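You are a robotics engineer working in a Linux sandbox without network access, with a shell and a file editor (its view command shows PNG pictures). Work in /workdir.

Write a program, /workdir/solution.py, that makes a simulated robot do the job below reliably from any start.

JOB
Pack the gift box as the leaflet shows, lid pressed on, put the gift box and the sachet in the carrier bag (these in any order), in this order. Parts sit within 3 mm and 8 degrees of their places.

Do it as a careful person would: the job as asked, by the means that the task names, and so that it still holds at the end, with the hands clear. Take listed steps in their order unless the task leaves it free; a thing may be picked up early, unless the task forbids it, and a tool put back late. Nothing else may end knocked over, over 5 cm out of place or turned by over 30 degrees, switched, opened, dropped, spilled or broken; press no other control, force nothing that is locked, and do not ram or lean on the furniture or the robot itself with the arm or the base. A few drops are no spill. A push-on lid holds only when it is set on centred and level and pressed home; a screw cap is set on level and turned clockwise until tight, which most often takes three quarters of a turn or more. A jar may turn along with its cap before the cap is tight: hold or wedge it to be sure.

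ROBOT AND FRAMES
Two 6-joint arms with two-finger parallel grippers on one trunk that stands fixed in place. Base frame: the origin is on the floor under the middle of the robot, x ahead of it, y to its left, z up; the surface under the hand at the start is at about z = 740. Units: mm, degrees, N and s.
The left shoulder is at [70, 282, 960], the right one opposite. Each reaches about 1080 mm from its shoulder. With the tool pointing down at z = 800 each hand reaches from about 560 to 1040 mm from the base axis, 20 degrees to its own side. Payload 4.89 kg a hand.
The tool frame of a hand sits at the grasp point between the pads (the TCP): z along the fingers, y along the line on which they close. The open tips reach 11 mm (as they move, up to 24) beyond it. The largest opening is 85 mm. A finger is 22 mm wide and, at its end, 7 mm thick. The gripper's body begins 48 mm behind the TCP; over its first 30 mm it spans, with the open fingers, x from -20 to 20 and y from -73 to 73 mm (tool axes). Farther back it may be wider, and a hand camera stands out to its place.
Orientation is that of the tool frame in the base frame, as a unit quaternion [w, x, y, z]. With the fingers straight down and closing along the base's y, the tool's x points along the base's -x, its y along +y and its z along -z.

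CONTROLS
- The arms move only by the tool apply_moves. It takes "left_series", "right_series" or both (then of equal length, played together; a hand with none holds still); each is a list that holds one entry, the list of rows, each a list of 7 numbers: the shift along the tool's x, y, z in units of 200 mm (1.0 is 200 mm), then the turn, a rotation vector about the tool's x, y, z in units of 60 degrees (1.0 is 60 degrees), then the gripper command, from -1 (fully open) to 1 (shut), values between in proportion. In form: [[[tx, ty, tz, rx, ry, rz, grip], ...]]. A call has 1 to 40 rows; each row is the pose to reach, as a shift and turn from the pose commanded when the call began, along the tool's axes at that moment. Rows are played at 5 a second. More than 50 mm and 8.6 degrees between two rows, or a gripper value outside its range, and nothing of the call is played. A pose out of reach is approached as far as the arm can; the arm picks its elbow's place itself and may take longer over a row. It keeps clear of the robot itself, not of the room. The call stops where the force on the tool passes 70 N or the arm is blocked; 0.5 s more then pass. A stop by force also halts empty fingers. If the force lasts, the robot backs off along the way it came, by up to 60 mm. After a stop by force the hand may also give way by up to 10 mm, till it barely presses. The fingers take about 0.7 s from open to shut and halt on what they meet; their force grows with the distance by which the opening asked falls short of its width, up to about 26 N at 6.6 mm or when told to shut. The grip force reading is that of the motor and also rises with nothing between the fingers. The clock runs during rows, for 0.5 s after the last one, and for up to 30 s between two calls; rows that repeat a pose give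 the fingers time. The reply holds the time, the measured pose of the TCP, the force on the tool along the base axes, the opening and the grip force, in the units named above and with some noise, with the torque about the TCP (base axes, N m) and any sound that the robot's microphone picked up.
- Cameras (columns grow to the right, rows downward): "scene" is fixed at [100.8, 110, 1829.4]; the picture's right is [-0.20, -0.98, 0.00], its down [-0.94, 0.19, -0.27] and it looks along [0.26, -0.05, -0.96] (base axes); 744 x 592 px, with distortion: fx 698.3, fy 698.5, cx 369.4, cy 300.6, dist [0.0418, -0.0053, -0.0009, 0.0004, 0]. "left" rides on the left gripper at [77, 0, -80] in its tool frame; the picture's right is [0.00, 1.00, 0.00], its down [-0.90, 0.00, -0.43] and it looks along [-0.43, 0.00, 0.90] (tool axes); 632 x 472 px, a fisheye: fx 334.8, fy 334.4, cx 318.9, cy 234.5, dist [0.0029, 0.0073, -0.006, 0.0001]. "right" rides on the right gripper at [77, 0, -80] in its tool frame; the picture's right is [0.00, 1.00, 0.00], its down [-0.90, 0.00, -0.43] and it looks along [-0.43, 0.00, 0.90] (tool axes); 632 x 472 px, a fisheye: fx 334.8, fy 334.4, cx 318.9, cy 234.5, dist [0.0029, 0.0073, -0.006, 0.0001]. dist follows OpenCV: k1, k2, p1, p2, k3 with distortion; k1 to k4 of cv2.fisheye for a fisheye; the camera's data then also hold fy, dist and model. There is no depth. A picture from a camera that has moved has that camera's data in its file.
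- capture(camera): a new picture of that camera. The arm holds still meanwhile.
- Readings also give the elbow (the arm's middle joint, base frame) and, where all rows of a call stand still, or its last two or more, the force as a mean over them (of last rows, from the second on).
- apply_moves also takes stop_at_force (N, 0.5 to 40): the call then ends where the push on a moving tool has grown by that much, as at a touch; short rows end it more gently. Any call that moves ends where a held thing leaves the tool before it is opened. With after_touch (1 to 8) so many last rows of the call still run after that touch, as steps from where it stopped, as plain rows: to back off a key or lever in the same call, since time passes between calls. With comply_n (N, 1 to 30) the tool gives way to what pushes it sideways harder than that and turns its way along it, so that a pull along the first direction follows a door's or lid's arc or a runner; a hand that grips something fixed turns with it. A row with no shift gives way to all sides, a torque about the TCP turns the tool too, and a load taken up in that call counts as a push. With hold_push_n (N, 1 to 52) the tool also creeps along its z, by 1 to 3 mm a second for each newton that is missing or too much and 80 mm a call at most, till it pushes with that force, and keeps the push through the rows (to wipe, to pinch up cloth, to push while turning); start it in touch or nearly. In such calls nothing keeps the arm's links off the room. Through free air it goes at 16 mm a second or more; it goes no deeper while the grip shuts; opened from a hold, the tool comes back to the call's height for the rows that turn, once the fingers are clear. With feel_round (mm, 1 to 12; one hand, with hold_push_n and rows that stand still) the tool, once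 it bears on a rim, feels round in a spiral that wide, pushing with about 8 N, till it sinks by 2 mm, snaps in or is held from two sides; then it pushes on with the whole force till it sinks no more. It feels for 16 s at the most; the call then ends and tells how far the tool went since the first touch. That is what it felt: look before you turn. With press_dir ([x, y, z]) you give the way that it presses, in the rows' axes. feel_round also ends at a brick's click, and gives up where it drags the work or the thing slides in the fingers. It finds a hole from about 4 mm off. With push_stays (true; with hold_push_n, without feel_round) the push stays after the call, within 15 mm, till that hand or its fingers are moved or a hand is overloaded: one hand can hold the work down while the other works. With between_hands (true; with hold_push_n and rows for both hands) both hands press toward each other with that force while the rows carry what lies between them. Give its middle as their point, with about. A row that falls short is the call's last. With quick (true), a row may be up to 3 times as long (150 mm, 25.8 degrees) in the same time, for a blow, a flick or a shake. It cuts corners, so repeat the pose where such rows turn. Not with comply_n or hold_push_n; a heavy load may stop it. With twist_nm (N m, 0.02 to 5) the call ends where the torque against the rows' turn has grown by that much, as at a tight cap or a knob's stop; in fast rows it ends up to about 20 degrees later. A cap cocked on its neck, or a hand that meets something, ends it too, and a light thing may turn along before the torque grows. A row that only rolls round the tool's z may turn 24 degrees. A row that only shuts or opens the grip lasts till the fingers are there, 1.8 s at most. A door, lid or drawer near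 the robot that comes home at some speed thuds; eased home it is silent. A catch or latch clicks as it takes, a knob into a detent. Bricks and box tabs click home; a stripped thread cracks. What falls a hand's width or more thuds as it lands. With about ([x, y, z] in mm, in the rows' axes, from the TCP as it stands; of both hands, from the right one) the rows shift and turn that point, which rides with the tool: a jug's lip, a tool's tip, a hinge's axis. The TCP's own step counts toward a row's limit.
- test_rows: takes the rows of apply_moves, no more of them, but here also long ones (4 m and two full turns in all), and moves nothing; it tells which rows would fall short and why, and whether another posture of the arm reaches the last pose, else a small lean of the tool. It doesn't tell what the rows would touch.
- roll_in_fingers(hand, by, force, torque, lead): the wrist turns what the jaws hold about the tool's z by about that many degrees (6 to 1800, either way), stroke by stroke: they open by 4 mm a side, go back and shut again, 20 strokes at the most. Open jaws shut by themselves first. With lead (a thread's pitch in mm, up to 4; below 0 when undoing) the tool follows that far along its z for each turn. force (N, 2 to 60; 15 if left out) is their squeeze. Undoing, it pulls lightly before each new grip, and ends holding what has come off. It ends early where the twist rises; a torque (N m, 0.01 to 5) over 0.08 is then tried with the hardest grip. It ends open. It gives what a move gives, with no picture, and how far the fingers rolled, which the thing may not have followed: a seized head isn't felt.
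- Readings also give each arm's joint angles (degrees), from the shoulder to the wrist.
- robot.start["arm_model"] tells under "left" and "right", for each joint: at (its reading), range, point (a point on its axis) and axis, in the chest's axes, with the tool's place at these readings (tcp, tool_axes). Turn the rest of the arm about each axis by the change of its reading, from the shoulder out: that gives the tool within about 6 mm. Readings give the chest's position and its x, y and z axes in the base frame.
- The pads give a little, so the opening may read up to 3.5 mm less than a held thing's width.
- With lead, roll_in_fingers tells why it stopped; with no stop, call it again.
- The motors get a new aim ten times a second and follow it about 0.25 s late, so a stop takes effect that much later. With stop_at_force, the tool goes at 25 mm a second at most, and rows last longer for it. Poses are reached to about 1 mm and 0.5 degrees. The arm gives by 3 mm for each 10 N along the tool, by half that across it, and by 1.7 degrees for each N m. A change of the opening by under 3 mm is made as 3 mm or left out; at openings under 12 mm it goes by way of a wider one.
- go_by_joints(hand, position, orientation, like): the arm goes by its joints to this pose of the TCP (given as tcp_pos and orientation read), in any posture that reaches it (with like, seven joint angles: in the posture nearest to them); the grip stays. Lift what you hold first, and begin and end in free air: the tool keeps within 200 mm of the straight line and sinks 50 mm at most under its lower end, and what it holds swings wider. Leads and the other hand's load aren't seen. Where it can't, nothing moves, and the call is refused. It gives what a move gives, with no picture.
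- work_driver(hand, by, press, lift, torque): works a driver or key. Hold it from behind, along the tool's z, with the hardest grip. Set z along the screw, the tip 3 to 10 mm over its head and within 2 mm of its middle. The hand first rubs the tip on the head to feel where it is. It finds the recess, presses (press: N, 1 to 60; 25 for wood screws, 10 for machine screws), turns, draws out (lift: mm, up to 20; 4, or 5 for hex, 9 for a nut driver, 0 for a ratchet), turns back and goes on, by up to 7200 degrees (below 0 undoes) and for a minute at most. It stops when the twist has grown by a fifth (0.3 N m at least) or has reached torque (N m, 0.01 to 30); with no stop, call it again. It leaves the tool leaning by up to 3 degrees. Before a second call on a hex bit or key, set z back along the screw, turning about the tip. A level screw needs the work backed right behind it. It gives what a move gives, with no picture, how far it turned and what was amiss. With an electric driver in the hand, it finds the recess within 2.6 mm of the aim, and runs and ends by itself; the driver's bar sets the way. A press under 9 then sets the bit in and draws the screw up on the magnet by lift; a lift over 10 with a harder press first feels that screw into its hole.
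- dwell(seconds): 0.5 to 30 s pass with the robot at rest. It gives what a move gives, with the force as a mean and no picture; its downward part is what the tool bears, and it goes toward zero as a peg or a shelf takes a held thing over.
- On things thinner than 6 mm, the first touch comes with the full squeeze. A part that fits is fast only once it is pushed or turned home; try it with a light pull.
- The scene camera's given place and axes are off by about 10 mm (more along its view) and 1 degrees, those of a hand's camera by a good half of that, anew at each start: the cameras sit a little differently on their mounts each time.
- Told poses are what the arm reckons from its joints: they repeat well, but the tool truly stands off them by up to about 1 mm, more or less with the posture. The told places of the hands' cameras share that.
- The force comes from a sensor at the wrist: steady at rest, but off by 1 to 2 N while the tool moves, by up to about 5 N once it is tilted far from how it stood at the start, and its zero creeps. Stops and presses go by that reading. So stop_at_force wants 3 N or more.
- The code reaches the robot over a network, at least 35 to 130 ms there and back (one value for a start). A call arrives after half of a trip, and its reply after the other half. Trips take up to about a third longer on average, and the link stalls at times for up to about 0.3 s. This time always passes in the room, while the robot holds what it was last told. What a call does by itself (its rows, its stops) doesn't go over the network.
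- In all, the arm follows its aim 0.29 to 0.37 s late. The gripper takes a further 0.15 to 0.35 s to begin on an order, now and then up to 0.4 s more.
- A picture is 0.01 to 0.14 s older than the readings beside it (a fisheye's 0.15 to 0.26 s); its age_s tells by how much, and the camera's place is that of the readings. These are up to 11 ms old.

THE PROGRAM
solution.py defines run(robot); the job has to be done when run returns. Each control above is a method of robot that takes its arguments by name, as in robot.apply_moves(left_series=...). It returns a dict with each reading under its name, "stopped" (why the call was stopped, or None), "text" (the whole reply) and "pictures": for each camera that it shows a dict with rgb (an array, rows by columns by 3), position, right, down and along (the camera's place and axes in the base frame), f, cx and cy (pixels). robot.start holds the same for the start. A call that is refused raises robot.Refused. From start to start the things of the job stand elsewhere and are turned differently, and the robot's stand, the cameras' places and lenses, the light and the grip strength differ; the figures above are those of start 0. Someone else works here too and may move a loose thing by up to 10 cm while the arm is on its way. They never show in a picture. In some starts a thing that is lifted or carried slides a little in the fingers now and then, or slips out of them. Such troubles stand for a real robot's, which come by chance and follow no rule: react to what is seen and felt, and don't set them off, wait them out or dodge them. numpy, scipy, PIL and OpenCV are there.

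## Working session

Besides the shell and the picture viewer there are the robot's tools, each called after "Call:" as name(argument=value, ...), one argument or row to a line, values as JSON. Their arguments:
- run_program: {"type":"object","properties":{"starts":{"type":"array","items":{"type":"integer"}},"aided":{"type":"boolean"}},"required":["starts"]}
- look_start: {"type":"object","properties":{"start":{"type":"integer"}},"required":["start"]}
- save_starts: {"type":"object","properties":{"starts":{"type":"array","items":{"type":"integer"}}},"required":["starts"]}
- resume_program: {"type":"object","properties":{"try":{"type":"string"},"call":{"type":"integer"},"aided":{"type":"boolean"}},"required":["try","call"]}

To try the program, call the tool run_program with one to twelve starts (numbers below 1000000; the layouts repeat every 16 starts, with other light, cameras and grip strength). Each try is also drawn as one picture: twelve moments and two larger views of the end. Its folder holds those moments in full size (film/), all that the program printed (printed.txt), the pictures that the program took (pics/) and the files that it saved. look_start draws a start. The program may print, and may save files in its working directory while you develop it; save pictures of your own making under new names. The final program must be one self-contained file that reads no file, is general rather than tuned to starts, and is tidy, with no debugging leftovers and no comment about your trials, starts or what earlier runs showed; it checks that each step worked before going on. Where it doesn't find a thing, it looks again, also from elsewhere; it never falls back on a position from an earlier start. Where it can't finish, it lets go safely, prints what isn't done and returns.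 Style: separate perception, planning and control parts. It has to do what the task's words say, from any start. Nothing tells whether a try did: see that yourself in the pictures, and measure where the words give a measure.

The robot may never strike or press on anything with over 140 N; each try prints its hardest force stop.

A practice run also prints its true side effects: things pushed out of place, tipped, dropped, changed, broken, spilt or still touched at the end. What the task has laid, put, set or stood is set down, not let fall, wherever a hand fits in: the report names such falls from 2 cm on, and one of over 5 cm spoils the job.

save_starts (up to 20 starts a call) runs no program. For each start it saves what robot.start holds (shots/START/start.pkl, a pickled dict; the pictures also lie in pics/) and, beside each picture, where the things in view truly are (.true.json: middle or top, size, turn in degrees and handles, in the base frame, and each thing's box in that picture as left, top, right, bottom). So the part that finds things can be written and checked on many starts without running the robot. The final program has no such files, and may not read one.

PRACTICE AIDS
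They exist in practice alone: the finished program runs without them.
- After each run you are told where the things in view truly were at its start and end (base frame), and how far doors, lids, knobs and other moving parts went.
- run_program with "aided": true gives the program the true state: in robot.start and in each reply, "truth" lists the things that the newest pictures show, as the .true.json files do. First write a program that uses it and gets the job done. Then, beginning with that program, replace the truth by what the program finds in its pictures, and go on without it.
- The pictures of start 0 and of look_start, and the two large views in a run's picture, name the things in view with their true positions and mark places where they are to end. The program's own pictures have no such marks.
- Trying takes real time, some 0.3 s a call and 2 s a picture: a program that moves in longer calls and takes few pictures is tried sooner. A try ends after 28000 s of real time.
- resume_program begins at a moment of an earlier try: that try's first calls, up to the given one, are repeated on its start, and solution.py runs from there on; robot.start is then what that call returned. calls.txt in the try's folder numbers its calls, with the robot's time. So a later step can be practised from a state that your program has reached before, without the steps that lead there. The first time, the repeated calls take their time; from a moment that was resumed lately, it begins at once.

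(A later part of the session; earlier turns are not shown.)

```bash
cd /workdir; cat dev/p6_control.py
```

```text
# ======================================================================================
# Control
# ======================================================================================

def as_rows(base, poses, grip):
    """Rows for apply_moves or test_rows; the turns run on smoothly past half a turn."""
    rows, last = [], np.zeros(3)
    for T in poses:
        relative = inverse(base) @ T
        turning = rotation_vector(relative)
        last = min((turning, turning - 360 * unit(turning)), key=lambda v: np.linalg.norm(v - last))
        rows.append([*map(float, relative[:3, 3] / 200), *map(float, last / 60), grip])
    return rows


def grip_for(opening):
    return float(np.clip(1 - 2 * opening / WIDEST, -1, 1))


def readings_of(reply):
    return {key: value for key, value in reply.items() if key != "pictures"}


class Hand:
    """One arm with its gripper and its camera; both hands share the newest readings."""

    def __init__(self, robot, side, readings):
        self.robot, self.side, self.readings = robot, side, readings
        self.camera = Camera()
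        self.asked = self.opening
        self.laden = False

    @property
    def T(self):
        w, x, y, z = self.readings[self.side + "_orientation"]
        return pose(self.readings[self.side + "_tcp_pos"], Rotation.from_quat([x, y, z, w]).as_matrix())

    @property
    def opening(self):
        return float(self.readings[self.side + "_opening"])

    @property
    def squeeze(self):
        """The grip force on something between the fingers."""
        return float(self.readings[self.side + "_gripper_force"]) * (self.opening > 0.8)

    def gripping(self):
        return self.squeeze > 2.5

    def _send(self, rows, **options):
        """Plays rows; returns why they were stopped, if they were."""
        try:
            reply = self.robot.apply_moves(**{self.side + "_series": [rows]}, **options)
        except self.robot.Refused as refusal:
            raise Trouble(f"a move was refused: {refusal}") from refusal
        self.readings.update(readings_of(reply))
        self.readings["snapped"] |= "snap" in reply["text"]
        return reply["stopped"] or ""

    def _stand(self, rows, **options):
        self._send([[0.0] * 6 + [grip_for(self.asked)]] * rows, **options)

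    def _play(self, poses, **options):
        """Goes through some poses; True if a force stopped the hand."""
        for _ in range(len(poses) + 5):
            base, count = self.T, 1
            while count < min(40, len(poses)) and apart(base, poses[count])[1] < 150:
                count += 1
            stopped = self._send(as_rows(base, poses[:count], grip_for(self.asked)), **options)
            if "left the tool" in stopped:
                if self.laden and not self.tighten(3.0):
                    raise Trouble("what the hand held has slipped out")
                count = int(np.argmin([sum(apart(self.T, T)) for T in poses[:count]]))
            elif stopped:
                return True
            elif apart(self.T, poses[count - 1])[0] > 12:
                break
            poses = poses[count:]
            if not poses:
                return False
        raise Trouble("the arm fell short of its aim")

    def in_reach(self, path):
        rows = as_rows(self.T, path, grip_for(self.asked))
        try:
            reply = self.robot.test_rows(**{self.side + "_series": [rows[::-(len(rows) // 40 + 1)][::-1]]})
        except self.robot.Refused:
            return False
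        return "every row is in reach" in reply["text"]

    def follow(self, path):
        """Moves through free air."""
        if self._play(path + path[-1:]):
            raise Trouble("the arm met something on its way")

    def glide(self, T, step=20.0):
        self.follow(path_through(self.side, [self.T, T], step))

    def feel(self, T, force, step=2.0):
        """Goes slowly to T, or till something pushes back with that force; returns the way left."""
        start = self.T
        between, degrees = orientation_path(start, T)
        count = int(np.ceil(max(apart(start, T)[0] / step, degrees / 3, 1)))
        line = [pose(start[:3, 3] + s * (T - start)[:3, 3], between(s)) for s in np.arange(1, count + 1) / count]
        self._play(line + [T], stop_at_force=force)
        return apart(self.T, T)[0]

    def feel_round(self):
        """Slides what bears on a rim round in a small spiral till it sinks in."""
        self._stand(4, hold_push_n=6, feel_round=4)

    def press(self, force):
        """Pushes along the fingers for a moment."""
        self._stand(10, hold_push_n=force)

    def slide(self, way, force):
        """Goes sideways and keeps up a push along the fingers."""
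        self._play(eased(self.T, shift(*way) @ self.T, 4), hold_push_n=force)

    def fingers(self, opening):
        """Sets the opening, and waits till the fingers are there or have closed on something."""
        closing, rows = opening < self.opening, 2 * (opening != self.asked)
        self.asked, self.laden = opening, False
        for _ in range(3):
            if rows:
                self._stand(rows)
            if abs(self.opening - opening) < 3 or closing and self.gripping():
                return
            rows = 3

    def tighten(self, force):
        """Closes a little further if the grip is weaker than that; True if something is held."""
        for _ in range(2):
            if self.squeeze < force and self.asked > 0:
                self.fingers(max(self.asked - 3, 0))
        self.laden = self.gripping()
        return self.laden

    def look(self):
        picture = self.robot.capture(camera=self.side)["pictures"][self.side]
        return View(picture, self.camera, self.T[:3, 3], self.opening)


@dataclass
class Load:
    """What the working hand holds, with its pose in the tool frame."""
    name: str
    grasp: Grasp
    T: np.ndarray


CLEAR_OF_BAG = 1010.0


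class Skills:
    """Looking, taking and putting down with one hand at a time, while the other is parked."""

    def __init__(self, robot, world):
        self.readings = readings_of(robot.start) | {"snapped": False}
        self.hands = {side: Hand(robot, side, self.readings) for side in SIDES}
        self.hand = self.hands["left"]
        self.world, self.planner = world, Planner(world)
        self.load = None

    # ---- Moving

    def leave_start(self):
        """Brings both hands down, clear of the shelf, and out to their sides."""
        for side, hand in self.hands.items():
            x, y, _ = hand.T[:3, 3]
            hand.follow(path_through(side, [hand.T, tool_down((min(x, 360), y, 1060)), self.planner.parking(side)], 45))

    def load_blocks(self, tool=np.eye(4)):
        return [solid.moved(tool @ self.load.T) for solid in self.world.shapes[self.load.name].solids] if self.load else []

    def travel(self, T):
        hand = self.hand
        routes = self.planner.routes(hand.side, hand.T, T, hand.opening, self.load_blocks())
        for stops in itertools.islice(routes, 8):
            path = path_through(hand.side, stops, 32 if self.load else 45)
            if hand.in_reach(path):
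                hand.follow(path)
                self.check_load()
                return
        LOG("no way from", hand.T[:3, 3], lean_and_yaw(hand.T), "to", T[:3, 3], lean_and_yaw(T))
        raise NoWay(f"there is no free way for the {hand.side} hand")

    def travel_to_any(self, poses, room):
        """Goes to the first of some poses that has so much room and a free way; returns it."""
        hand = self.hand
        blocks, skin = self.planner.obstacles(hand.side), skin_of(self.load_blocks())
        for T in poses:
            if clearance(hand.side, T, hand.opening, blocks, skin) > room:
                with contextlib.suppress(NoWay):
                    self.travel(T)
                    return T
        raise NoWay(f"there is no free way for the {hand.side} hand")

    def reaches(self, T):
        """Whether the robot itself finds that the working hand can come down to a pose."""
        above = shift(z=90) @ T
        return self.hand.in_reach(path_through(self.hand.side, [self.hand.T, above, T], 60))

    def park(self):
        self.travel(self.planner.parking(self.hand.side))

    def use(self, side):
        if side != self.hand.side:
            self.park()
            self.hand = self.hands[side]

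    def leave_bag(self):
        """Rises straight up between the handles; empty fingers shut, so as not to catch them."""
        if not self.load:
            self.hand.fingers(0)
        self.hand.glide(at_height(self.hand.T, CLEAR_OF_BAG), 15)

    def back_off(self):
        """After trouble: notes whether the load is still there, and draws the hand out of contact."""
        hand, world = self.hand, self.world
        if self.load and not self.holding():
            world.last_seen[self.load.name] = hand.T @ self.load.T
            self.load = None
        if not self.load and hand.gripping():
            hand.fingers(hand.opening + 10)
        if hand.T[2, 3] < SAFE_HEIGHT:
            hand.feel(shift(z=32) @ hand.T if self.load else hand.T @ shift(z=-32), 8, 5)
        if hand.T[2, 3] < CLEAR_OF_BAG and world.over_bag(hand.T[:3, 3]):
            self.leave_bag()

    # ---- Looking

    def look_from(self, sights):
        """Views of targets, given with yaw, pitch and distance, as far as the hand has room."""
        views = []
        for sight in sights:
            T = self.planner.viewpoint(self.hand.side, *sight, self.load_blocks())
            if T is not None:
                with contextlib.suppress(NoWay):
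                    self.travel(T)
                    views.append(self.look())
        return views

    def look(self):
        view = self.hand.look()
        view.load = self.load_blocks(view.tool)
        return view

    def look_aside(self, target, tool):
        """One view of a target from across the direction of a tool pose."""
        yaw, now = lean_and_yaw(tool)[1], lean_and_yaw(self.hand.T)[1]
        for swing, pitch in itertools.product((90, 55), (-15, 15)):
            for side_yaw in sorted((wrap(yaw + swing), wrap(yaw - swing)), key=lambda a: abs(a - now)):
                views = self.look_from([(target, side_yaw, pitch, 200)])
                if views:
                    return views
        return []

    def measure(self, name, views):
        """Makes a thing's pose exact from some views, if the last of them still shows it there."""
        if not self.world.refit(name, views) or self.world.gone(name, views[-1]):
            self.lose(name)

    def lose(self, name):
        self.world.forget(name)
        raise Trouble(f"the {name} is not where it was")

    def measure_load(self, view):
        """Sees how the load sits between the fingers; False if it is not made out."""
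        load = self.load
        if load.grasp.blind:
            return False
        view.load = []
        fit = fit_held(view, self.world.shapes[load.name], load.T)
        LOG(load.name, "in hand", pose_error(inverse(view.tool) @ fit.T, load.T), "s %.2f" % fit.support, fit.count)
        if fit.support > 0.4:
            load.T = inverse(view.tool) @ fit.T
        view.load = self.load_blocks(view.tool)
        return fit.support > 0.4

    # ---- Taking and putting down

    def holding(self):
        grasp = self.load.grasp
        return self.hand.gripping() and grasp.width - grasp.give < self.hand.opening < grasp.width + 4

    def check_load(self):
        if self.load and not (self.hand.tighten(3.0) and self.holding()):
            raise Trouble(f"the {self.load.name} is not in the hand")

    def pick(self, name, transfer):
        world, grasp = self.world, transfer.grasp
        world.poses[name] = transfer.start
        self.use(transfer.side)
        hand = self.hand
        views = self.look_aside(transfer.start[:3, 3], transfer.start @ grasp.T)
        if views:
            self.measure(name, views)
        hand.fingers(grasp.opening)
        for move, distance in ((self.travel, HOVER), (hand.glide, 30)):
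            move(world.poses[name] @ grasp.T @ shift(z=-distance))
            views.append(self.look())
            self.measure(name, views)
            if self.planner.grip_room(hand.side, world.poses[name] @ grasp.T, grasp, self.planner.obstacles(hand.side, [name])) < 0:
                raise Trouble(f"there is no room to take the {name} this way")
        if hand.feel(world.poses[name] @ grasp.T, 6, 4) > 3.5:
            raise Trouble(f"the fingers met something on their way round the {name}")
        hand.fingers(grasp.squeeze)
        hand.tighten(grasp.force)
        wanted = inverse(grasp.T)
        error = pose_error(inverse(hand.T) @ world.poses[name], wanted) * (1, 0, 1, 0, 1, 0)
        self.load = Load(name, grasp, nudged(wanted, error))
        world.forget(name)
        if not self.holding():
            self.load = None
            hand.fingers(grasp.opening)
            raise Trouble(f"the fingers did not get hold of the {name}")
        hand.glide(shift(z=25) @ hand.T, 10)
        LOG(name, "lifted, error", error)
        self.check_load()

    def let_go(self, retreat=55.0):
        """Opens the fingers and draws back along them."""
        hand, load = self.hand, self.load
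        self.load = None
        self.world.last_seen[load.name] = hand.T @ load.T
        hand.fingers(load.grasp.release)
        hand.glide(hand.T @ shift(z=-retreat), 12)

    def press_down(self, point, forces):
        """Presses on a point with the shut finger tips, harder till it snaps; returns how high it stayed."""
        hand = self.hand
        homes = [tool_down(point + tip_reach(0) * Z, yaw) for yaw in (lean_and_yaw(hand.T)[1], 0, 90, -90)]
        home = shift(z=-30) @ self.travel_to_any([shift(z=30) @ T for T in homes], 5)
        hand.fingers(0)
        hand.glide(shift(z=16) @ home)
        hand.feel(shift(z=-3) @ home, 4)
        for force in forces:
            if force == forces[0] or not self.readings["snapped"]:
                hand.press(force)
        height = hand.T[2, 3] - home[2, 3]
        hand.glide(shift(z=50) @ home)
        return height

    def drag(self, name):
        """Slides a thing clear under the shut finger tips; where it then lies has to be seen anew."""
        drags = self.planner.drags(name)
        if not drags:
            raise Trouble(f"there is no way to slide the {name} clear")
        side, tool, way = drags[0]
        self.use(side)
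        hand, world = self.hand, self.world
        hand.fingers(0)
        self.travel(shift(z=30) @ tool)
        self.measure(name, [self.look()])
        hand.feel(shift(z=-42) @ tool, 3, 4)
        hand.slide(way, 3)
        hand.glide(shift(*way[:2], 30) @ tool, 10)
        world.poses[name] = shift(*way) @ world.poses[name]
        world.forget(name)

    def set_down(self, place):
        """Stands the load on a free place of the mat."""
        hand, name = self.hand, self.load.name
        self.travel(shift(z=SLIDE + 8) @ place @ inverse(self.load.T))
        doubt = 0 if self.measure_load(self.look()) else SLIDE
        hand.glide(shift(z=10 + doubt) @ place @ inverse(self.load.T))
        if hand.feel(shift(z=-15) @ place @ inverse(self.load.T), 3.5) > 25 + doubt:
            raise Trouble(f"something is in the way of the {name}")
        self.let_go()
        self.world.poses[name] = place
```

```bash
cd /workdir; cat dev/p7_job.py; cat dev/dbg.py
```

```text
# ======================================================================================
# The job
# ======================================================================================

LOOSE_THINGS = ["box", "insert", "lid", "sachet", "clay mask", "night cream", "soap", "face cream", "tag"]
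# How far a part sinks from the first rim that it could meet, and how far short of its place it may be felt to stop.
SINKING = collections.defaultdict(lambda: (24.0, 8.0), insert=(14.0, 2.5), lid=(34.0, 4.5))
# Where a part is aimed at, try after try, along and across the box.
AIMS = collections.defaultdict(
    lambda: [(0, 0), (0, 0), (-1.1, 0), (1.1, 0)],
    tag=[(0, 0), (-1.1, 0), (1.1, 0), (0, 0), (0, 1.6), (0, -1.6), (0, 3.2), (0, -3.2), (2.4, 0), (-2.4, 0), (0, 4.8), (0, -4.8)])
BAG_FLOOR, BAG_END, ABOVE_BAG = -62.0, 116.5, 190.0
IN_BAG = {"box": shift(-19, 0, BAG_FLOOR + 25.5), "sachet": shift(96, 0, BAG_FLOOR + 47.5) @ turn(Z, 90)}
MOST_TROUBLES = 8


class Job:
    """The steps of the job in their order; each is checked, and tried again after trouble."""

    def __init__(self, robot):
        self.world = World()
        self.skills = Skills(robot, self.world)
        self.planner = self.skills.planner
        self.calibrated, self.doubted, self.bagged = set(), set(), {}
        self.surveyed = self.pressed = False
        self.bag_inside = None
        self.failures = collections.Counter()

    def steps_left(self):
        steps = {} if self.surveyed else {"find the things": self.survey}
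        steps |= {f"pack the {name}": functools.partial(self.pack, name) for name in PLACES if name not in self.world.packed}
        steps |= {} if self.pressed else {"press the lid on": self.press_lid}
        return steps | {f"put the {name} into the bag": functools.partial(self.bag, name)
                        for name in IN_BAG if name not in self.bagged}

    def run(self):
        troubles, unsure = collections.Counter(), False
        self.skills.leave_start()
        while self.steps_left():
            title, step = next(iter(self.steps_left().items()))
            if troubles[title] >= MOST_TROUBLES:
                break
            try:
                LOG("=====", title, troubles[title], "recover" * unsure)
                if unsure:
                    self.recover(troubles[title])
                else:
                    step()
                unsure = False
            except Trouble as trouble:
                print(f"Trying to {title}: {trouble}.")
                LOG("TROUBLE", trouble, DUMP(self))
                troubles[title] += 1
                unsure = True
        self.withdraw()
        print("Not done: " + ", ".join(self.steps_left()) if self.steps_left() else "The job is done.")

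    def withdraw(self):
        """Puts down what is still held and takes the hands clear."""
        skills = self.skills
        with contextlib.suppress(Trouble):
            skills.back_off()
            if skills.load:
                self.put_aside()
        with contextlib.suppress(Trouble):
            if skills.load:
                skills.hand.feel(at_height(skills.hand.T, TABLE_TOP), 3.5, 5)
                skills.let_go()
        with contextlib.suppress(Trouble):
            skills.park()

    # ---- Finding the things

    def survey(self):
        world, skills = self.world, self.skills
        if "left" not in self.calibrated:
            skills.use("left")
            views = []
            for y in (330, 190, 50, -90):
                skills.travel(tool_down((360, y, 1000), -90, 15))
                views.append(skills.look())
            balance_colours(skills.hand.camera, views, [(250, 600), (-100, 350)])
            world.find_mat(views)
            for name in ("box", "insert"):
                if not world.find(name, views, world.areas()):
                    raise Trouble(f"the {name} is not in view")
            self.calibrate("left", views)
            world.refit_mat(views)
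            self.find_leaflet()
            self.look_over_table(0)
        self.calibrate("right")
        self.find_bag()
        self.surveyed = True
        if self.missing():
            self.look_over_table(25)

    def calibrate(self, side, views=()):
        """Learns where a hand's camera truly sits, from five sides of the box and the insert."""
        world, skills, sign = self.world, self.skills, SIDES[side]
        if side in self.calibrated:
            return
        skills.use(side)
        names = ["insert", "box"]
        middle = np.mean([world.where(name)[:3, 3] for name in names], axis=0)
        sights = [(-50, 0, 80, 10, 240), (0, 60, 0, 15, 210), (0, -60, 0, -20, 260), (30, 0, -85, -10, 190),
                  (-70, 0, -85, 15, 290)]
        around = skills.look_from([(middle + (x, y, 0), yaw * sign, pitch, far) for x, y, yaw, pitch, far in sights])
        camera = skills.hand.camera
        if len(around) < 4:
            raise Trouble("there is no room to look at the box from all sides")
        balance_colours(camera, around, [(c - 150, c + 150) for c in world.beside_mat(0, 0)[:2]])
        level = [SHAPES[name].resting(Z, heading(world.poses[name][:3, 0]), (*world.poses[name][:2, 3], MAT_TOP))
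                 for name in names]
        poses = calibrate(camera, around, [(SHAPES[name], T) for name, T in zip(names, level)], views)
        LOG("calibrated", side, pose_error(camera.correction, np.eye(4)), np.zeros(1), camera.gain, poses and [ERR(n, T) for n, T in zip(names, poses)])
        if not poses:
            raise Trouble("the pictures of the box and the insert do not agree")
        world.poses.update(zip(names, poses))
        camera.margin = 2.0
        self.calibrated.add(side)

    def find_leaflet(self):
        """The leaflet is in the hands' way and tells where the wall is; unseen, it is taken to be near."""
        world, skills = self.world, self.skills
        views = []
        for y in (-100, 60):
            with contextlib.suppress(NoWay):
                skills.travel(pose(world.beside_mat(30, y, 1000)) @ turn(Y, -35) @ tool_down((0, 0, 0), -90, 10))
                views.append(skills.look())
        if views:
            starts = [world.leaflet_at(x, y) for x in range(190, 320, 40) for y in range(-320, 90, 40)]
            world.fit_fixture("leaflet", views, starts)

    def find_bag(self):
        """Measures the bag; returns how it looks inside."""
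        world, skills = self.world, self.skills
        skills.use("right")
        guess = world.poses.get("bag", world.last_seen.get("bag", pose(world.beside_mat(15, -430))))
        target = np.array([*guess[:2, 3], TABLE_TOP + 80])
        views = skills.look_from([(target, 90, 25, 330), (target + (0, 60, 0), 90, 30, 300), (target + (0, 40, 0), -90, -5, 330)])
        if not ("bag" in world.poses and world.refit("bag", views)) and not world.find("bag", views, world.areas(target)[1:2]):
            raise Trouble("the bag is not in view")
        if world.poses["bag"][1, 0] < 0:
            world.poses["bag"] = world.poses["bag"] @ turn(Z, 180)
        if world.side_wall is None:
            world.side_wall = world.poses["bag"][1, 3] - 262
        return inside_of_bag(views[-1], world.poses["bag"])

    def missing(self):
        held = [self.skills.load.name] if self.skills.load else []
        return [name for name in LOOSE_THINGS if name not in (*self.world.poses, *self.world.packed, *self.bagged, *held)]

    def look_close(self, swing):
        """Views from three sides of the places where missing things were last."""
        places = [self.world.likely_place(name) for name in self.missing()]
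        sights = [(np.array([*place[:2], MAT_TOP]), yaw + swing, pitch, 230) for place in places if place is not None
                  for yaw, pitch in ((-80, 10), (0, -10), (80, 10))]
        return self.skills.look_from(sights[:6])

    def look_over_table(self, swing):
        """Checks each thing's place and searches for those that are gone, with both hands if need be."""
        world, skills = self.world, self.skills
        sights = [(world.beside_mat(x, y, MAT_TOP), yaw + swing, pitch, 310) for x, y, yaw, pitch in
                  [(0, -130, -90, 15), (0, 40, -90, 10), (20, 230, -90, 10), (40, 220, 0, -5), (0, -60, 0, 0), (40, 150, 80, 5)]]
        views = []
        for side in sorted(self.calibrated, key=lambda side: side != skills.hand.side):
            skills.use(side)
            views += skills.look_from(sights)
            if self.surveyed:
                views += self.look_close(swing)
            self.review(views)
            if not self.missing():
                break

    def review(self, views):
        """Brings what is known into line with new views."""
        world = self.world
        part = next((name for name in PLACES if name not in world.packed), None)
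        if part in self.missing() and "box" in world.poses and world.seated(part, views):
            return
        for name in LOOSE_THINGS:
            if name in world.poses and world.in_view(name, views) and not world.refit(name, views):
                world.forget(name)
            world.tell_way_up(name, views)
        for name in self.missing():
            world.find(name, views, world.areas(world.likely_place(name)))
        for name in self.missing():
            world.find_again(name, views)

    def recover(self, count):
        """After trouble: frees the hand and finds out anew where things are."""
        world, skills = self.world, self.skills
        skills.back_off()
        swing = 25 * ((count - 1) % 3) * (-1) ** count
        if skills.load and self.missing():
            views = self.look_close(swing)
            if all([world.find(name, views, world.areas(world.likely_place(name))[:2]) for name in self.missing()]):
                return
        if skills.load:
            self.put_aside()
        if self.pressed:
            self.check_fall_into_bag()
        if "left" in self.calibrated and self.steps_left():
            self.look_over_table(swing)

    def check_fall_into_bag(self):
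        """A thing that slipped over the bag is in it if the bag now looks different inside."""
        world = self.world
        for name in self.missing():
            if name in world.last_seen and world.over_bag(world.last_seen[name][:3, 3]):
                if differs(self.find_bag(), self.bag_inside):
                    self.bagged[name] = inverse(world.poses["bag"]) @ world.last_seen[name]

    # ---- Carrying

    def held(self):
        skills = self.skills
        return {(skills.hand.side, skills.load.grasp): Hold(skills.hand.T @ skills.load.T, 0.0)}

    def bring(self, name, goal):
        """Takes a thing and, if need be, sets it down on the way; returns the carry that ends at the goal."""
        world, skills = self.world, self.skills
        for _ in range(6):
            ends = goal()
            start = self.held() if skills.load else self.planner.resting_holds(name, world.where(name), toward=ends)
            transfer = self.choose(name, start, ends)
            if not transfer:
                self.make_room(name, goal)
                continue
            self.take(name, transfer)
            if transfer.final:
                return transfer
            skills.set_down(transfer.end)
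        raise Trouble(f"there is no way to bring the {name} to its place")

    def take(self, name, transfer):
        if not self.skills.load:
            self.failures[name, transfer.side, transfer.grasp] += 1
            self.skills.pick(name, transfer)
            self.failures[name, transfer.side, transfer.grasp] -= 1

    def choose(self, name, start, goal):
        """The best first carry from some holds to others, straight there if it can be."""
        return (self.in_reach(name, links(start, goal, final=True))
                or self.in_reach(name, self.planner.relays(name, start, goal)))

    def in_reach(self, name, transfers):
        """The best of some carries that the robot itself finds in reach, or None."""
        skills = self.skills

        def dislike(transfer):
            return (transfer.cost + 0.3 * (transfer.side != skills.hand.side)
                    + 1.2 * self.failures[name, transfer.side, transfer.grasp])

        LOG(name, "transfers", len(transfers), [(t.side, round(float(t.cost), 1), t.final) for t in sorted(transfers, key=dislike)[:4]])
        for transfer in sorted(transfers, key=dislike)[:40]:
            for hold in transfer.holds[bool(skills.load):]:
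                if not any(hold.out_of_reach for hold in transfer.holds):
                    skills.use(transfer.side)
                    hold.out_of_reach = not skills.reaches(hold.T @ transfer.grasp.T)
            if not any(hold.out_of_reach for hold in transfer.holds):
                return transfer
        return None

    def make_room(self, name, goal):
        """Moves the thing that crowds the named one most, or the box, to a free place; failing that, uses rougher means."""
        world, planner, skills = self.world, self.planner, self.skills
        if skills.load:
            return self.put_aside()
        perched = world.shapes[name].lowest(world.poses[name]) > MAT_TOP + 15
        stuck = perched or not planner.resting_holds(name, world.poses[name])
        rough = stuck and name in (*POTS, "soap") and self.in_reach(name, planner.rough_transfers(name))
        for other in [] if rough or perched else planner.crowding(name, goal):
            transfer = self.in_reach(other, planner.clearings(name, goal, other))
            if transfer:
                self.take(other, transfer)
                return skills.set_down(transfer.end)
        if rough:
            self.take(name, rough)
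            skills.set_down(rough.end)
            world.forget(name)
        elif stuck or name in PLACES:
            skills.drag(name if stuck else "box")
        raise Trouble(f"there was no room to take the {name}")

    def put_aside(self):
        name, start = self.skills.load.name, self.held()
        transfer = self.in_reach(name, [transfer for stage in self.planner.stages(name, start) for transfer in links(start, stage)])
        if not transfer:
            raise Trouble(f"there is no free place for the {name}")
        self.skills.set_down(transfer.end)

    # ---- Packing

    def pack(self, name):
        world, skills = self.world, self.skills
        transfer = self.bring(name, lambda: self.planner.seat_holds(name))
        skills.readings["snapped"] = False
        self.lower_into_box(name, inverse(world.poses["box"]) @ transfer.end)
        skills.let_go(30 if name == "lid" else 55)
        skills.hand.fingers(70)
        if not world.seated(name, [skills.look()], felt=True):
            raise Trouble(f"the {name} is not seen in its place")

    def lower_into_box(self, name, place):
        """Aims the load by sight and lowers it by feel; where it meets a rim, feels for the way in."""
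        world, skills, hand = self.world, self.skills, self.skills.hand
        sinking, tolerance = SINKING[name]

        def aim(x, y, z):
            return world.poses["box"] @ shift(x, y, z) @ place @ inverse(skills.load.T)

        def off_place():
            return (hand.T @ skills.load.T - world.poses["box"] @ place)[:3, 3]

        toward_robot = -np.sign(world.poses["box"][0, 1])
        looks = [(75 * toward_robot, 36), (40 * toward_robot, 14)] if name == "lid" else [(0, 55), (0, 6)]
        for x, y in AIMS[name]:
            views = []
            for aside, above in [] if name == "tag" and (x or y) else looks:
                (hand.glide if views else skills.travel)(aim(0, aside, sinking + above))
                views.append(skills.look())
                if not (skills.measure_load(views[-1]) or skills.load.grasp.blind or name in self.doubted):
                    self.doubted.add(name)
                    raise Trouble(f"the {name} is not made out in the hand")
                skills.measure("box", views)
            for _ in range(2):
                hand.glide(aim(x, y, sinking + (8 if name == "lid" else 3)), 15)
            hand.feel(aim(x, y, -4), 4.5)
            LOG(name, "PECK", x, y, "short %.1f" % off_place()[2])
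            if off_place()[2] > tolerance and name != "tag":
                hand.feel_round()
                LOG(name, "PECK felt round", off_place())
            skills.check_load()
            if off_place()[2] < tolerance:
                world.poses["box"] = shift(*off_place()[:2] * (name != "tag")) @ world.poses["box"]
                return
            hand.glide(shift(z=sinking + 6 - off_place()[2]) @ hand.T, 10)
        raise Trouble(f"the {name} does not go into its place")

    def press_lid(self):
        world, skills = self.world, self.skills
        box = world.where("box")
        if apart(skills.hand.T, box)[0] > 150:
            skills.use("left" if box[1, 3] > 0 else "right")
            skills.measure("box", skills.look_from([(box[:3, 3], yaw, 10, 220) for yaw in (-60, 30)]) + [skills.look()])
        height = skills.press_down(carry(world.poses["box"], 25.5 * Z), (8, 12, 17, 23))
        LOG("snapped", skills.readings["snapped"], "height %.1f" % height)
        if height > 3 or not skills.readings["snapped"] and height > 1:
            world.unpack_lid(height)
            raise Trouble("the lid does not go home")
        self.pressed = True

    # ---- Bagging

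    def bag(self, name):
        world, skills = self.world, self.skills
        if not skills.load:
            self.bag_inside = self.find_bag()
        transfer = self.bring(name, lambda: self.planner.bag_holds(name, IN_BAG[name], ABOVE_BAG))
        place = inverse(world.poses["bag"]) @ transfer.end
        self.lower_into_bag(name, place)
        self.bagged[name] = inverse(world.poses["bag"]) @ skills.hand.T @ skills.load.T
        skills.let_go(32)
        skills.leave_bag()

    def lower_into_bag(self, name, place):
        """Checks that the bag is still there and lowers the load by feel; the sachet goes where the box leaves room."""
        world, skills, hand = self.world, self.skills, self.skills.hand

        def aim(x, z):
            return shift(z=z) @ world.poses["bag"] @ shift(x - place[0, 3]) @ place @ inverse(skills.load.T)

        skills.travel_to_any([shift(-90, 240 - 20 * k) @ aim(0, 110 + 30 * k) for k in range(5)] + [shift(-110) @ aim(0, 265)], 12)
        view = skills.look()
        skills.measure_load(view)
        if world.gone("bag", view):
            skills.lose("bag")
        spots = [(place[0, 3], SLIDE)]
        if name == "sachet":
            box = float(np.clip(self.bagged["box"][0, 3], -21, 21))
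            gap = float(np.clip((box - np.copysign(95 + BAG_END, box)) / 2, -97, 97))
            spots = [(gap, SLIDE + 8), (0.8 * gap, SLIDE + SHAPES["shut box"].size[2])]
        for x, tolerance in spots:
            skills.travel(aim(x, ABOVE_BAG))
            skills.measure_load(skills.look())
            hand.glide(aim(x, ABOVE_BAG))
            short = hand.feel(aim(x, -6), 3.5, 4) - 6
            LOG(name, "BAG short %.1f" % short)
            skills.check_load()
            if short < tolerance:
                return
            hand.glide(aim(x, ABOVE_BAG), 10)
        raise Trouble(f"the {name} met something on its way into the bag")


def run(robot):
    Job(robot).run()

# ---- development hooks ----
import pickle as _pk, time as _tm
np.set_printoptions(precision=2, suppress=True, linewidth=170)
_LOG = open('log.txt', 'w'); _N = [0, 0]; _T0 = _tm.time()
_TRUE = {}
_NAMES = {'gift box': 'box', 'black box insert': 'insert', 'mini face cream pot': 'face cream', 'mini clay mask pot': 'clay mask', 'mini night cream pot': 'night cream', 'pink guest soap': 'soap', 'small thank-you tag': 'tag', 'gold box lid': 'lid', 'sachet': 'sachet', 'carrier bag': 'bag', 'gift kit board': 'mat', 'gift box leaflet': 'leaflet'}
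def LOG(*a, **k):
    print(*a, file=_LOG, flush=True, **k)
def ERR(name, T):
    return (T[:3, 3] - _TRUE[name]['centre']).round(1) if name in _TRUE else T[:3, 3].round(1)
def DUMP(job):
    s = job.skills; f = 'w%03d.pkl' % _N[0]
    _pk.dump(dict(poses=job.world.poses, packed=job.world.packed, side_wall=job.world.side_wall, side=s.hand.side, T=s.hand.T, opening=s.hand.opening, load=s.load and (s.load.name, s.load.T)), open(f, 'wb'))
    return f
_IN = [0.0]
class _Spy:
    def __init__(s, r): s.r = r; s.start = r.start; s.Refused = r.Refused; s.last = dict(r.start)
    def __getattr__(s, name):
        def call(**kw):
            _N[0] += 1
            t0 = _tm.time()
            rep = getattr(s.r, name)(**kw)
            _IN[0] += _tm.time() - t0
            for t in rep.get('truth') or []:
                n = _NAMES.get(t['name'], t['name'])
                if n in _TRUE and np.linalg.norm(np.subtract(t['centre'], _TRUE[n]['centre'])) > 3 and t['centre'][2] < 800 and _TRUE[n]['centre'][2] < 800: LOG('TRUTH', n, _TRUE[n]['centre'], '->', t['centre'], t.get('tilt'))
                _TRUE[n] = t
            if name == 'capture':
                c = kw['camera']; p = dict(rep['pictures'][c]); rgb = np.asarray(p.pop('rgb'))
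                p['png'] = cv2.imencode('.png', rgb)[1]
                _pk.dump({'pic': p, 'opening': s.last.get(c + '_opening'), 'side': c, 'tcp': s.last.get(c + '_tcp_pos'), 'truth': rep.get('truth')}, open('v%03d.pkl' % _N[0], 'wb'))
                LOG('#%d' % _N[0], 'capture', c)
            elif name == 'test_rows':
                if 'every row' not in rep['text']: LOG('#%d' % _N[0], 'test', rep['text'][:200])
            else:
                s.last.update(rep)
                h = 'left' if 'left_series' in kw or kw.get('hand') == 'left' else 'right'
                extra = [l for l in rep['text'].split('\n') if not l.startswith(('left', 'right', 'chest', 'clock')) or 'short' in l]
                LOG('#%d' % _N[0], 't%.1f' % rep['clock'], h, {k: v for k, v in kw.items() if 'series' not in k} or '', rep[h + '_tcp_pos'], 'F', rep[h + '_ft_force'], *(['M', rep[h + '_ft_torque']] if len(kw) > 1 else []), 'w', rep[h + '_opening'], rep[h + '_gripper_force'], rep['stopped'] or '', extra or '')
            return rep
        return call
_run = run
def run(robot):
    try: _run(_Spy(robot))
    finally: LOG('real', round(_tm.time() - _T0), 'in calls', round(_IN[0]), 'cpu', round(_tm.process_time()), 'calls', _N[0])
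```

```bash
cd /workdir; cat dev/p4_world.py; cat dev/p0_head.py
```

```text
# ---- What is known of the table ------------------------------------------------------

MAT_TOP = TABLE_TOP + 6
SHUT_BOX = shift(z=16.5)
HOLDER = Block(shift(-55, -10, 11), np.array([17.0, 9.0, 8.0]))


class World:
    """The things and where they were last seen; the packed parts count as part of the box."""

    def __init__(self):
        self.shapes, self.poses = dict(SHAPES), {}
        self.packed, self.last_seen = [], {}
        self.side_wall = None

    def set_packed(self, names):
        self.packed = names
        self.shapes["box"] = SHAPES["shut box"] if "lid" in names else box_shape(names)

    def unpack_lid(self, height):
        """Takes the lid to be a loose thing again, which lies some mm too high on the box."""
        self.poses["box"] = self.poses["box"] @ inverse(SHUT_BOX)
        self.poses["lid"] = self.poses["box"] @ shift(z=height) @ PLACES["lid"]
        self.set_packed(self.packed[:-1])

    def where(self, name):
        if name not in self.poses:
            raise Trouble(f"the {name} is not to be seen")
        return self.poses[name]

    def forget(self, name):
        if name in self.poses:
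            self.last_seen[name] = self.poses.pop(name)

    def likely_place(self, name):
        if name in self.last_seen:
            return self.last_seen[name][:3, 3]
        return carry(self.poses["mat"], HOLDER.T[:3, 3]) if name == "tag" else None

    def solids(self, name):
        return [solid.moved(self.poses[name]) for solid in self.shapes[name].solids] if name in self.poses else []

    def blocks(self, but=()):
        """Everything that stands on the table or on the mat."""
        holder = [HOLDER.moved(self.poses["mat"])] if "mat" in self.poses else []
        return holder + [solid for name in self.poses if name not in (*but, "mat") for solid in self.solids(name)]

    def over_bag(self, point):
        bag = self.poses.get("bag")
        return bag is not None and (np.abs(carry(inverse(bag), point)) < SHAPES["bag"].size / 2 + 30)[:2].all()

    def beside_mat(self, x, y, z=0.0):
        return np.array([*(self.poses["mat"][:2, 3] + (x, y)), z])

    def fixtures(self):
        """The table, the mat, the walls and the shelf, placed from what was seen."""
        fixed = [block((-100, -1500, 0), (1500, 1500, TABLE_TOP))]
        if "mat" not in self.poses:
            return fixed
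        x, y, _ = self.beside_mat(0, 0)
        back = self.poses["leaflet"][0, 3] if "leaflet" in self.poses else x + 215
        side = y - 670 if self.side_wall is None else self.side_wall
        if "leaflet" not in self.poses:
            fixed.append(Block(self.leaflet_at(215, -140), SHAPES["leaflet"].size / 2 + (100, 0, 0)))
        if "bag" not in self.poses:
            fixed.append(block((x - 70, y - 600, 0), (x + 110, y - 285, 975)))
        return fixed + self.solids("mat") + [
            block((back + 117, -1500, 0), (1500, 1500, 2500)),
            block((back - 92, -1500, 1275), (1500, 1500, 2500)), block((x - 200, -1500, 0), (1500, side, 2500)),
            block((x - 200, y + 450, 0), (1500, 1500, 830))]

    def areas(self, near=None):
        """Where to search, in turn: round a place, on the mat, and on all of the table."""
        x, y, _ = self.beside_mat(0, 0)
        table = np.array([(x - 185, x + 320), (y - 640, y + 430)])
        wishes = [[(x - 140, x + 140), (y - 270, y + 270)], table]
        if near is not None:
            wishes[:0] = [[(c - reach, c + reach) for c in near[:2]] for reach in (60, 220)]
        return [np.clip(wish, table[:, :1], table[:, 1:]) for wish in wishes]

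    def on_mat(self, points):
        """How far points are inside the mat's edge."""
        return (SHAPES["mat"].size / 2 - np.abs(carry(inverse(self.poses["mat"]), points)))[..., :2].min(axis=-1)

    def level_rests(self, name, T):
        """The poses near T in which the thing rests flat on the mat or on the table."""
        shape = self.shapes[name]
        up = max((A[:3, :3] @ up for A in (T @ S for S in shape.symmetries) for up, _ in shape.rests), key=lambda up: up[2])
        level = pose(T[:3, 3], raising(up)[:3, :3] @ T[:3, :3])
        inside = self.on_mat(T[:3, 3])
        lifts = [floor - shape.lowest(level) for floor, near in ((MAT_TOP, inside > -8), (TABLE_TOP, inside < 8)) if near]
        return [shift(z=lift) @ level for lift in lifts if angle(up, Z) < 20 and abs(lift) < 8]

    def refit(self, name, views, support=0.4):
        """Makes a thing's pose exact from new views; False if it is not seen where it was."""
        shape, guess, slack = self.shapes[name], self.poses[name], 4.0
        blocks = self.blocks(but=[name])
        tilt = float(np.clip(300 / shape.size.max(), 3, 8))
        best = max((fit_shape(views, shape, guess, [slack, slack, 2, tilt, tilt, 5], (2 * slack, 4, 3, 2, 1.5), blocks,
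                              start=nudged(guess, np.array([0, 0, 0, *lean, 0])))
                    for lean in [(0, 0), (tilt, 0), (-tilt, 0), (0, tilt), (0, -tilt)]), key=lambda fit: fit.support)
        flats = [fit_shape(views, shape, level, [slack, slack, 0.3, 0.05, 0.05, 5], (5, 3, 2, 1.5), blocks)
                 for level in self.level_rests(name, best.T) or self.level_rests(name, guess)]
        LOG(name, "refit", len(views), [round(f.support, 2) for f in [best] + flats], end=" ")
        inside = self.on_mat(carry(best.T, shape.corners))
        leeway = 0.06 if inside.min() < 3 and inside.max() > -3 else 0.2
        best = max([fit for fit in flats if fit.support > best.support - leeway] or [best], key=lambda fit: fit.support)
        LOG(best.count, "col %.2f" % colour_match(views, shape, best.T, blocks), "moved", pose_error(best.T, guess)[:3], "err", ERR(name, best.T), "tilt %.1f" % angle(best.T[:3, 2], Z))
        if not (best.support > 0.72 and best.count > 60 or convincing(best, views, shape, blocks, support)):
            return False
        self.poses[name] = best.T
        return True

    def in_view(self, name, views):
        corners = carry(self.poses[name], self.shapes[name].corners)
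        return any(view.shows(corners, self.blocks(but=[name])).mean() > 0.4 for view in views)

    def gone(self, name, view):
        """True if a view looks at a thing's place and shows it elsewhere or not at all."""
        shape, T, blocks = self.shapes[name], self.poses[name], self.blocks(but=[name])
        here = fit_shape([view], shape, T, [0.5] * 6, (2.5, 1.5), blocks)
        LOG(name, "newest %.2f" % here.support, here.count)
        if here.count < 25 or here.support > 0.7:
            return False
        near = fit_around([view], shape, T, blocks)
        LOG(name, "around %.2f" % near.support, near.count, apart(near.T, T))
        if here.support > 0.45:
            return near.beats(here) and apart(near.T, T)[0] > 4
        return here.support < 0.25 or near.beats(here) or colour_match([view], shape, T, blocks) < 0.5

    def find(self, name, views, areas, floors=(TABLE_TOP + 3,), rests=None):
        """Searches the areas in turn for a thing; True if it was found."""
        self.poses.pop(name, None)
        for area in areas:
            fit = search(views, self.shapes[name], area, floors, self.blocks(), rests)
            if fit:
                self.poses[name] = fit.T
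                self.refit(name, views)
                self.tell_way_up(name, views)
                return True
        return False

    def tell_way_up(self, name, views):
        """The tag and the lid have the same outline either way up."""
        tell = {"tag": print_upward, "lid": rim_downward}.get(name)
        if tell and name in self.poses:
            self.poses[name] = tell(views, self.poses[name])

    def find_again(self, name, views):
        """Seeks a lost thing under what now covers its old place, lying on top of other things, or leaning on them."""
        if name in self.last_seen:
            self.poses[name], shape = self.last_seen[name], self.shapes[name]
            if not self.refit(name, views, 0.4 if self.level_rests(name, self.poses[name]) else max(shape.sure, 0.6)):
                self.find(name, views, self.areas(self.likely_place(name))[:2], MAT_TOP + np.arange(0, 50, 12),
                          shape.rests + shape.leanings())

    def fit_in_box(self, name, views, box):
        """Fits the box, which may have been nudged, and a part near its place in it; also gives what hides the part."""
        shape, place, blocks = self.shapes[name], box @ PLACES[name], []
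        if name != "lid":
            covered = [solid.moved(place) for solid in shape.solids] + self.blocks(but=["box"])
            box = fit_shape(views, self.shapes["box"], box, [2, 2, 0.3, 0.1, 0.1, 1], blocks=covered).T
            blocks = [blind.moved(box) for blind in self.shapes["box"].blinds or [block((-95, -29, -9), (95, 29, 7))]]
        return box, fit_shape(views, shape, box @ PLACES[name], [2, 2, 3, 3, 3, 3], (5, 4, 2.5, 1.5), blocks), blocks

    def seated(self, name, views, felt=False):
        """Whether a part is seen in its place in the box, clearly unless it was also felt there; if so, it is packed."""
        shape = self.shapes[name]
        box, fit, blocks = max((self.fit_in_box(name, views, self.poses["box"] @ flip) for flip in self.shapes["box"].symmetries),
                               key=lambda found: found[1].support)
        off = carry(fit.T, shape.corners) - carry(box @ PLACES[name], shape.corners)
        aside, rise = off.mean(axis=0)[:2], off[:, 2].max()
        LOG(name, "SEAT", pose_error(inverse(box) @ fit.T, PLACES[name]), "rise %.1f s %.2f" % (rise, fit.support), fit.count, "col %.2f" % colour_match(views, shape, fit.T, blocks))
        if np.linalg.norm(aside) > 4.5 or rise > (9 if name == "lid" else 4):
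            return False
        colour, bar = colour_match(views, shape, fit.T, blocks), 0.14 if name in ("tag", "lid") else 0.28
        if not (fit.support > 0.8 or (fit.support * colour > bar if felt else min(fit.support, colour) > 0.6)):
            return False
        self.poses["box"] = shift(*aside) @ box @ SHUT_BOX if name == "lid" else box
        self.set_packed(self.packed + [name])
        return True

    def fit_fixture(self, name, views, starts):
        """Fits the mat or the leaflet, which stand square on the table, from the best of some starts."""
        slack = [30, 30, 0.5, 0.1, 0.1, 3]
        blocks = self.blocks(but=[name])
        fit = max((fit_shape(views, SHAPES[name], T, slack, (25, 14, 7, 3), blocks) for T in starts), key=lambda fit: fit.support)
        fit = fit_shape(views, SHAPES[name], fit.T, slack, (5, 3, 2, 1.5), blocks)
        LOG(name, "fixture %.2f" % fit.support, fit.T[:3, 3], heading(fit.T[:3, 0]), ERR(name, fit.T))
        if fit.support > 0.35:
            self.poses[name] = fit.T

    def lay_mat(self, T):
        self.poses["mat"] = SHAPES["mat"].resting(Z, heading(T[:3, 0]), (*T[:2, 3], TABLE_TOP))

    def find_mat(self, views):
        fit = search(views, SHAPES["mat"], [(200, 750), (-350, 450)], [TABLE_TOP], yaws=range(-99, -80, 2))
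        if not fit:
            raise Trouble("the mat is not in view")
        self.lay_mat(fit.T)

    def refit_mat(self, views):
        """Makes the mat's pose exact; its colour alone may have misled, so the places round it are tried too."""
        self.fit_fixture("mat", views, [shift(x, y) @ self.poses["mat"] for x in range(-140, 141, 35) for y in range(-70, 71, 35)])
        self.lay_mat(self.poses["mat"])

    def leaflet_at(self, x, y):
        return SHAPES["leaflet"].resting(SHAPES["leaflet"].rests[0][0], -90, self.beside_mat(x, y, TABLE_TOP))
"""Packs the gift box as its leaflet shows and puts the box and the sachet into the carrier bag.

The file has five parts: geometry, models of the things, perception, planning, control, and the
job that strings them together. Units are mm, degrees and N; a pose is a 4 x 4 matrix.
"""
import collections
import contextlib
import functools
import itertools
from dataclasses import dataclass, field

import cv2
import numpy as np
from scipy import ndimage
from scipy.spatial import ConvexHull
from scipy.spatial.transform import Rotation


class Trouble(Exception):
    """A step did not work out; the job looks again and tries once more."""


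class NoWay(Trouble):
    """The hand has no free way to a pose."""


# ======================================================================================
# Geometry
# ======================================================================================

X, Y, Z = np.eye(3)


def unit(v):
    v = np.asarray(v, float)
    return v / (np.linalg.norm(v, axis=-1, keepdims=True) + 1e-12)


def pose(p=(0, 0, 0), R=np.eye(3)):
    T = np.eye(4)
    T[:3, :3], T[:3, 3] = R, p
    return T


def shift(x=0.0, y=0.0, z=0.0):
    return pose((x, y, z))


def turn(axis, degrees):
    """A pure rotation about an axis through the origin."""
    return pose(R=cv2.Rodrigues(unit(axis) * np.radians(degrees))[0])


def twist(v):
    """The pose for three shifts and a rotation vector."""
    return pose(v[:3], cv2.Rodrigues(np.radians(np.asarray(v[3:6], float)))[0])


def rotation_vector(R):
    return Rotation.from_matrix(R[:3, :3]).as_rotvec(degrees=True)


def inverse(T):
    return pose(-T[:3, :3].T @ T[:3, 3], T[:3, :3].T)


def carry(T, points):
    return np.asarray(points, float) @ T[:3, :3].T + T[:3, 3]


def angle(a, b):
    return float(np.degrees(np.arccos(np.clip(unit(a) @ unit(b), -1, 1))))


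def wrap(degrees, period=360):
    return (degrees + period / 2) % period - period / 2


def heading(v):
    return float(np.degrees(np.arctan2(v[1], v[0])))


def apart(A, B):
    """Distance and angle between two poses."""
    return (float(np.linalg.norm(A[:3, 3] - B[:3, 3])),
            float(np.linalg.norm(rotation_vector(A[:3, :3].T @ B[:3, :3]))))


def raising(up):
    """The shortest turn that points the given direction upward."""
    return turn(np.cross(up, Z) + 1e-9 * X, angle(up, Z))


def levelled(T):
    return pose(T[:3, 3], raising(T[:3, 2])[:3, :3] @ T[:3, :3])


def tool_down(p, yaw=0.0, pitch=0.0):
    """A tool pose with the fingers down; at yaw 0 the camera is on the robot's side."""
    return pose(p) @ turn(Z, yaw) @ turn(Y, 180 + pitch)


def lean_and_yaw(T):
    """A tool's orientation as its lean from straight down (a rotation vector) and its yaw."""
    lean = unit(np.cross(-Z, T[:3, 2])) * angle(-Z, T[:3, 2])
    return lean, heading(-(twist([0, 0, 0, *-lean]) @ T)[:3, 0])


def orientation_path(start, end, spin=None):
    """Orientations between two tool poses as a function of 0..1, and the degrees on the way.

    Of the two ways round the vertical, the one nearer to spin is taken.
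    """
    (lean0, yaw0), (lean1, yaw1) = lean_and_yaw(start), lean_and_yaw(end)
    yawing = (spin or 0) + wrap(yaw1 - yaw0 - (spin or 0))

    def between(s):
        return (twist([0, 0, 0, *(lean0 + s * (lean1 - lean0))]) @ tool_down((0, 0, 0), yaw0 + s * yawing))[:3, :3]

    return between, abs(yawing) + np.linalg.norm(lean1 - lean0)


@dataclass
class Block:
    """An oriented cuboid, or a cylinder about its z: it hides things and is in a hand's way."""
    T: np.ndarray
    half: np.ndarray
    round: bool = False

    def moved(self, T):
        return Block(T @ self.T, self.half, self.round)

    def distance(self, points):
        """Signed distance of points from the block."""
        q = np.abs((points - self.T[:3, 3]) @ self.T[:3, :3])
        if self.round:
            q = np.stack([np.hypot(q[..., 0], q[..., 1]), q[..., 2]], -1) - self.half[1:]
        else:
            q = q - self.half
        return np.linalg.norm(np.maximum(q, 0), axis=-1) + np.minimum(q.max(axis=-1), 0)

    def entry(self, eye, ways, margin):
        """After how many of its lengths each way from the eye meets the block, or infinity."""
        origin = (eye - self.T[:3, 3]) @ self.T[:3, :3]
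        ways = ways @ self.T[:3, :3] + 1e-9
        a, b = (-self.half - margin - origin) / ways, (self.half + margin - origin) / ways
        enter, leave = np.minimum(a, b), np.maximum(a, b)
        if self.round:
            square = ways[..., 0] ** 2 + ways[..., 1] ** 2
            nearest = -(ways[..., :2] @ origin[:2]) / square
            chord = nearest ** 2 + ((self.half[0] + margin) ** 2 - origin[:2] @ origin[:2]) / square
            chord = np.sqrt(np.maximum(chord, 0))[..., None]
            enter[..., :2], leave[..., :2] = nearest[..., None] - chord, nearest[..., None] + chord
        enter, leave = enter.max(axis=-1), leave.min(axis=-1)
        return np.where((enter < leave) & (leave > 0), enter, np.inf)

    def skin(self, step):
        """Points all over the surface."""
        axes = [np.linspace(-h, h, int(np.ceil(2 * h / step)) + 1) for h in self.half]
        grid = np.stack(np.meshgrid(*axes), -1).reshape(-1, 3)
        grid = grid[np.isclose(np.abs(grid), self.half).any(axis=1)]
        if self.round:
            grid[:, :2] /= np.maximum(1, np.linalg.norm(grid[:, :2], axis=1) / self.half[0])[:, None]
        return carry(self.T, grid)


def rod(a, b, radius):
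    """A cylinder between two points."""
    return Block(pose((a + b) / 2) @ inverse(raising(b - a)), np.array([radius, radius, np.linalg.norm(b - a) / 2]), True)


def block(low, high):
    low, high = np.asarray(low, float), np.asarray(high, float)
    return Block(pose((low + high) / 2), np.abs(high - low) / 2)
```

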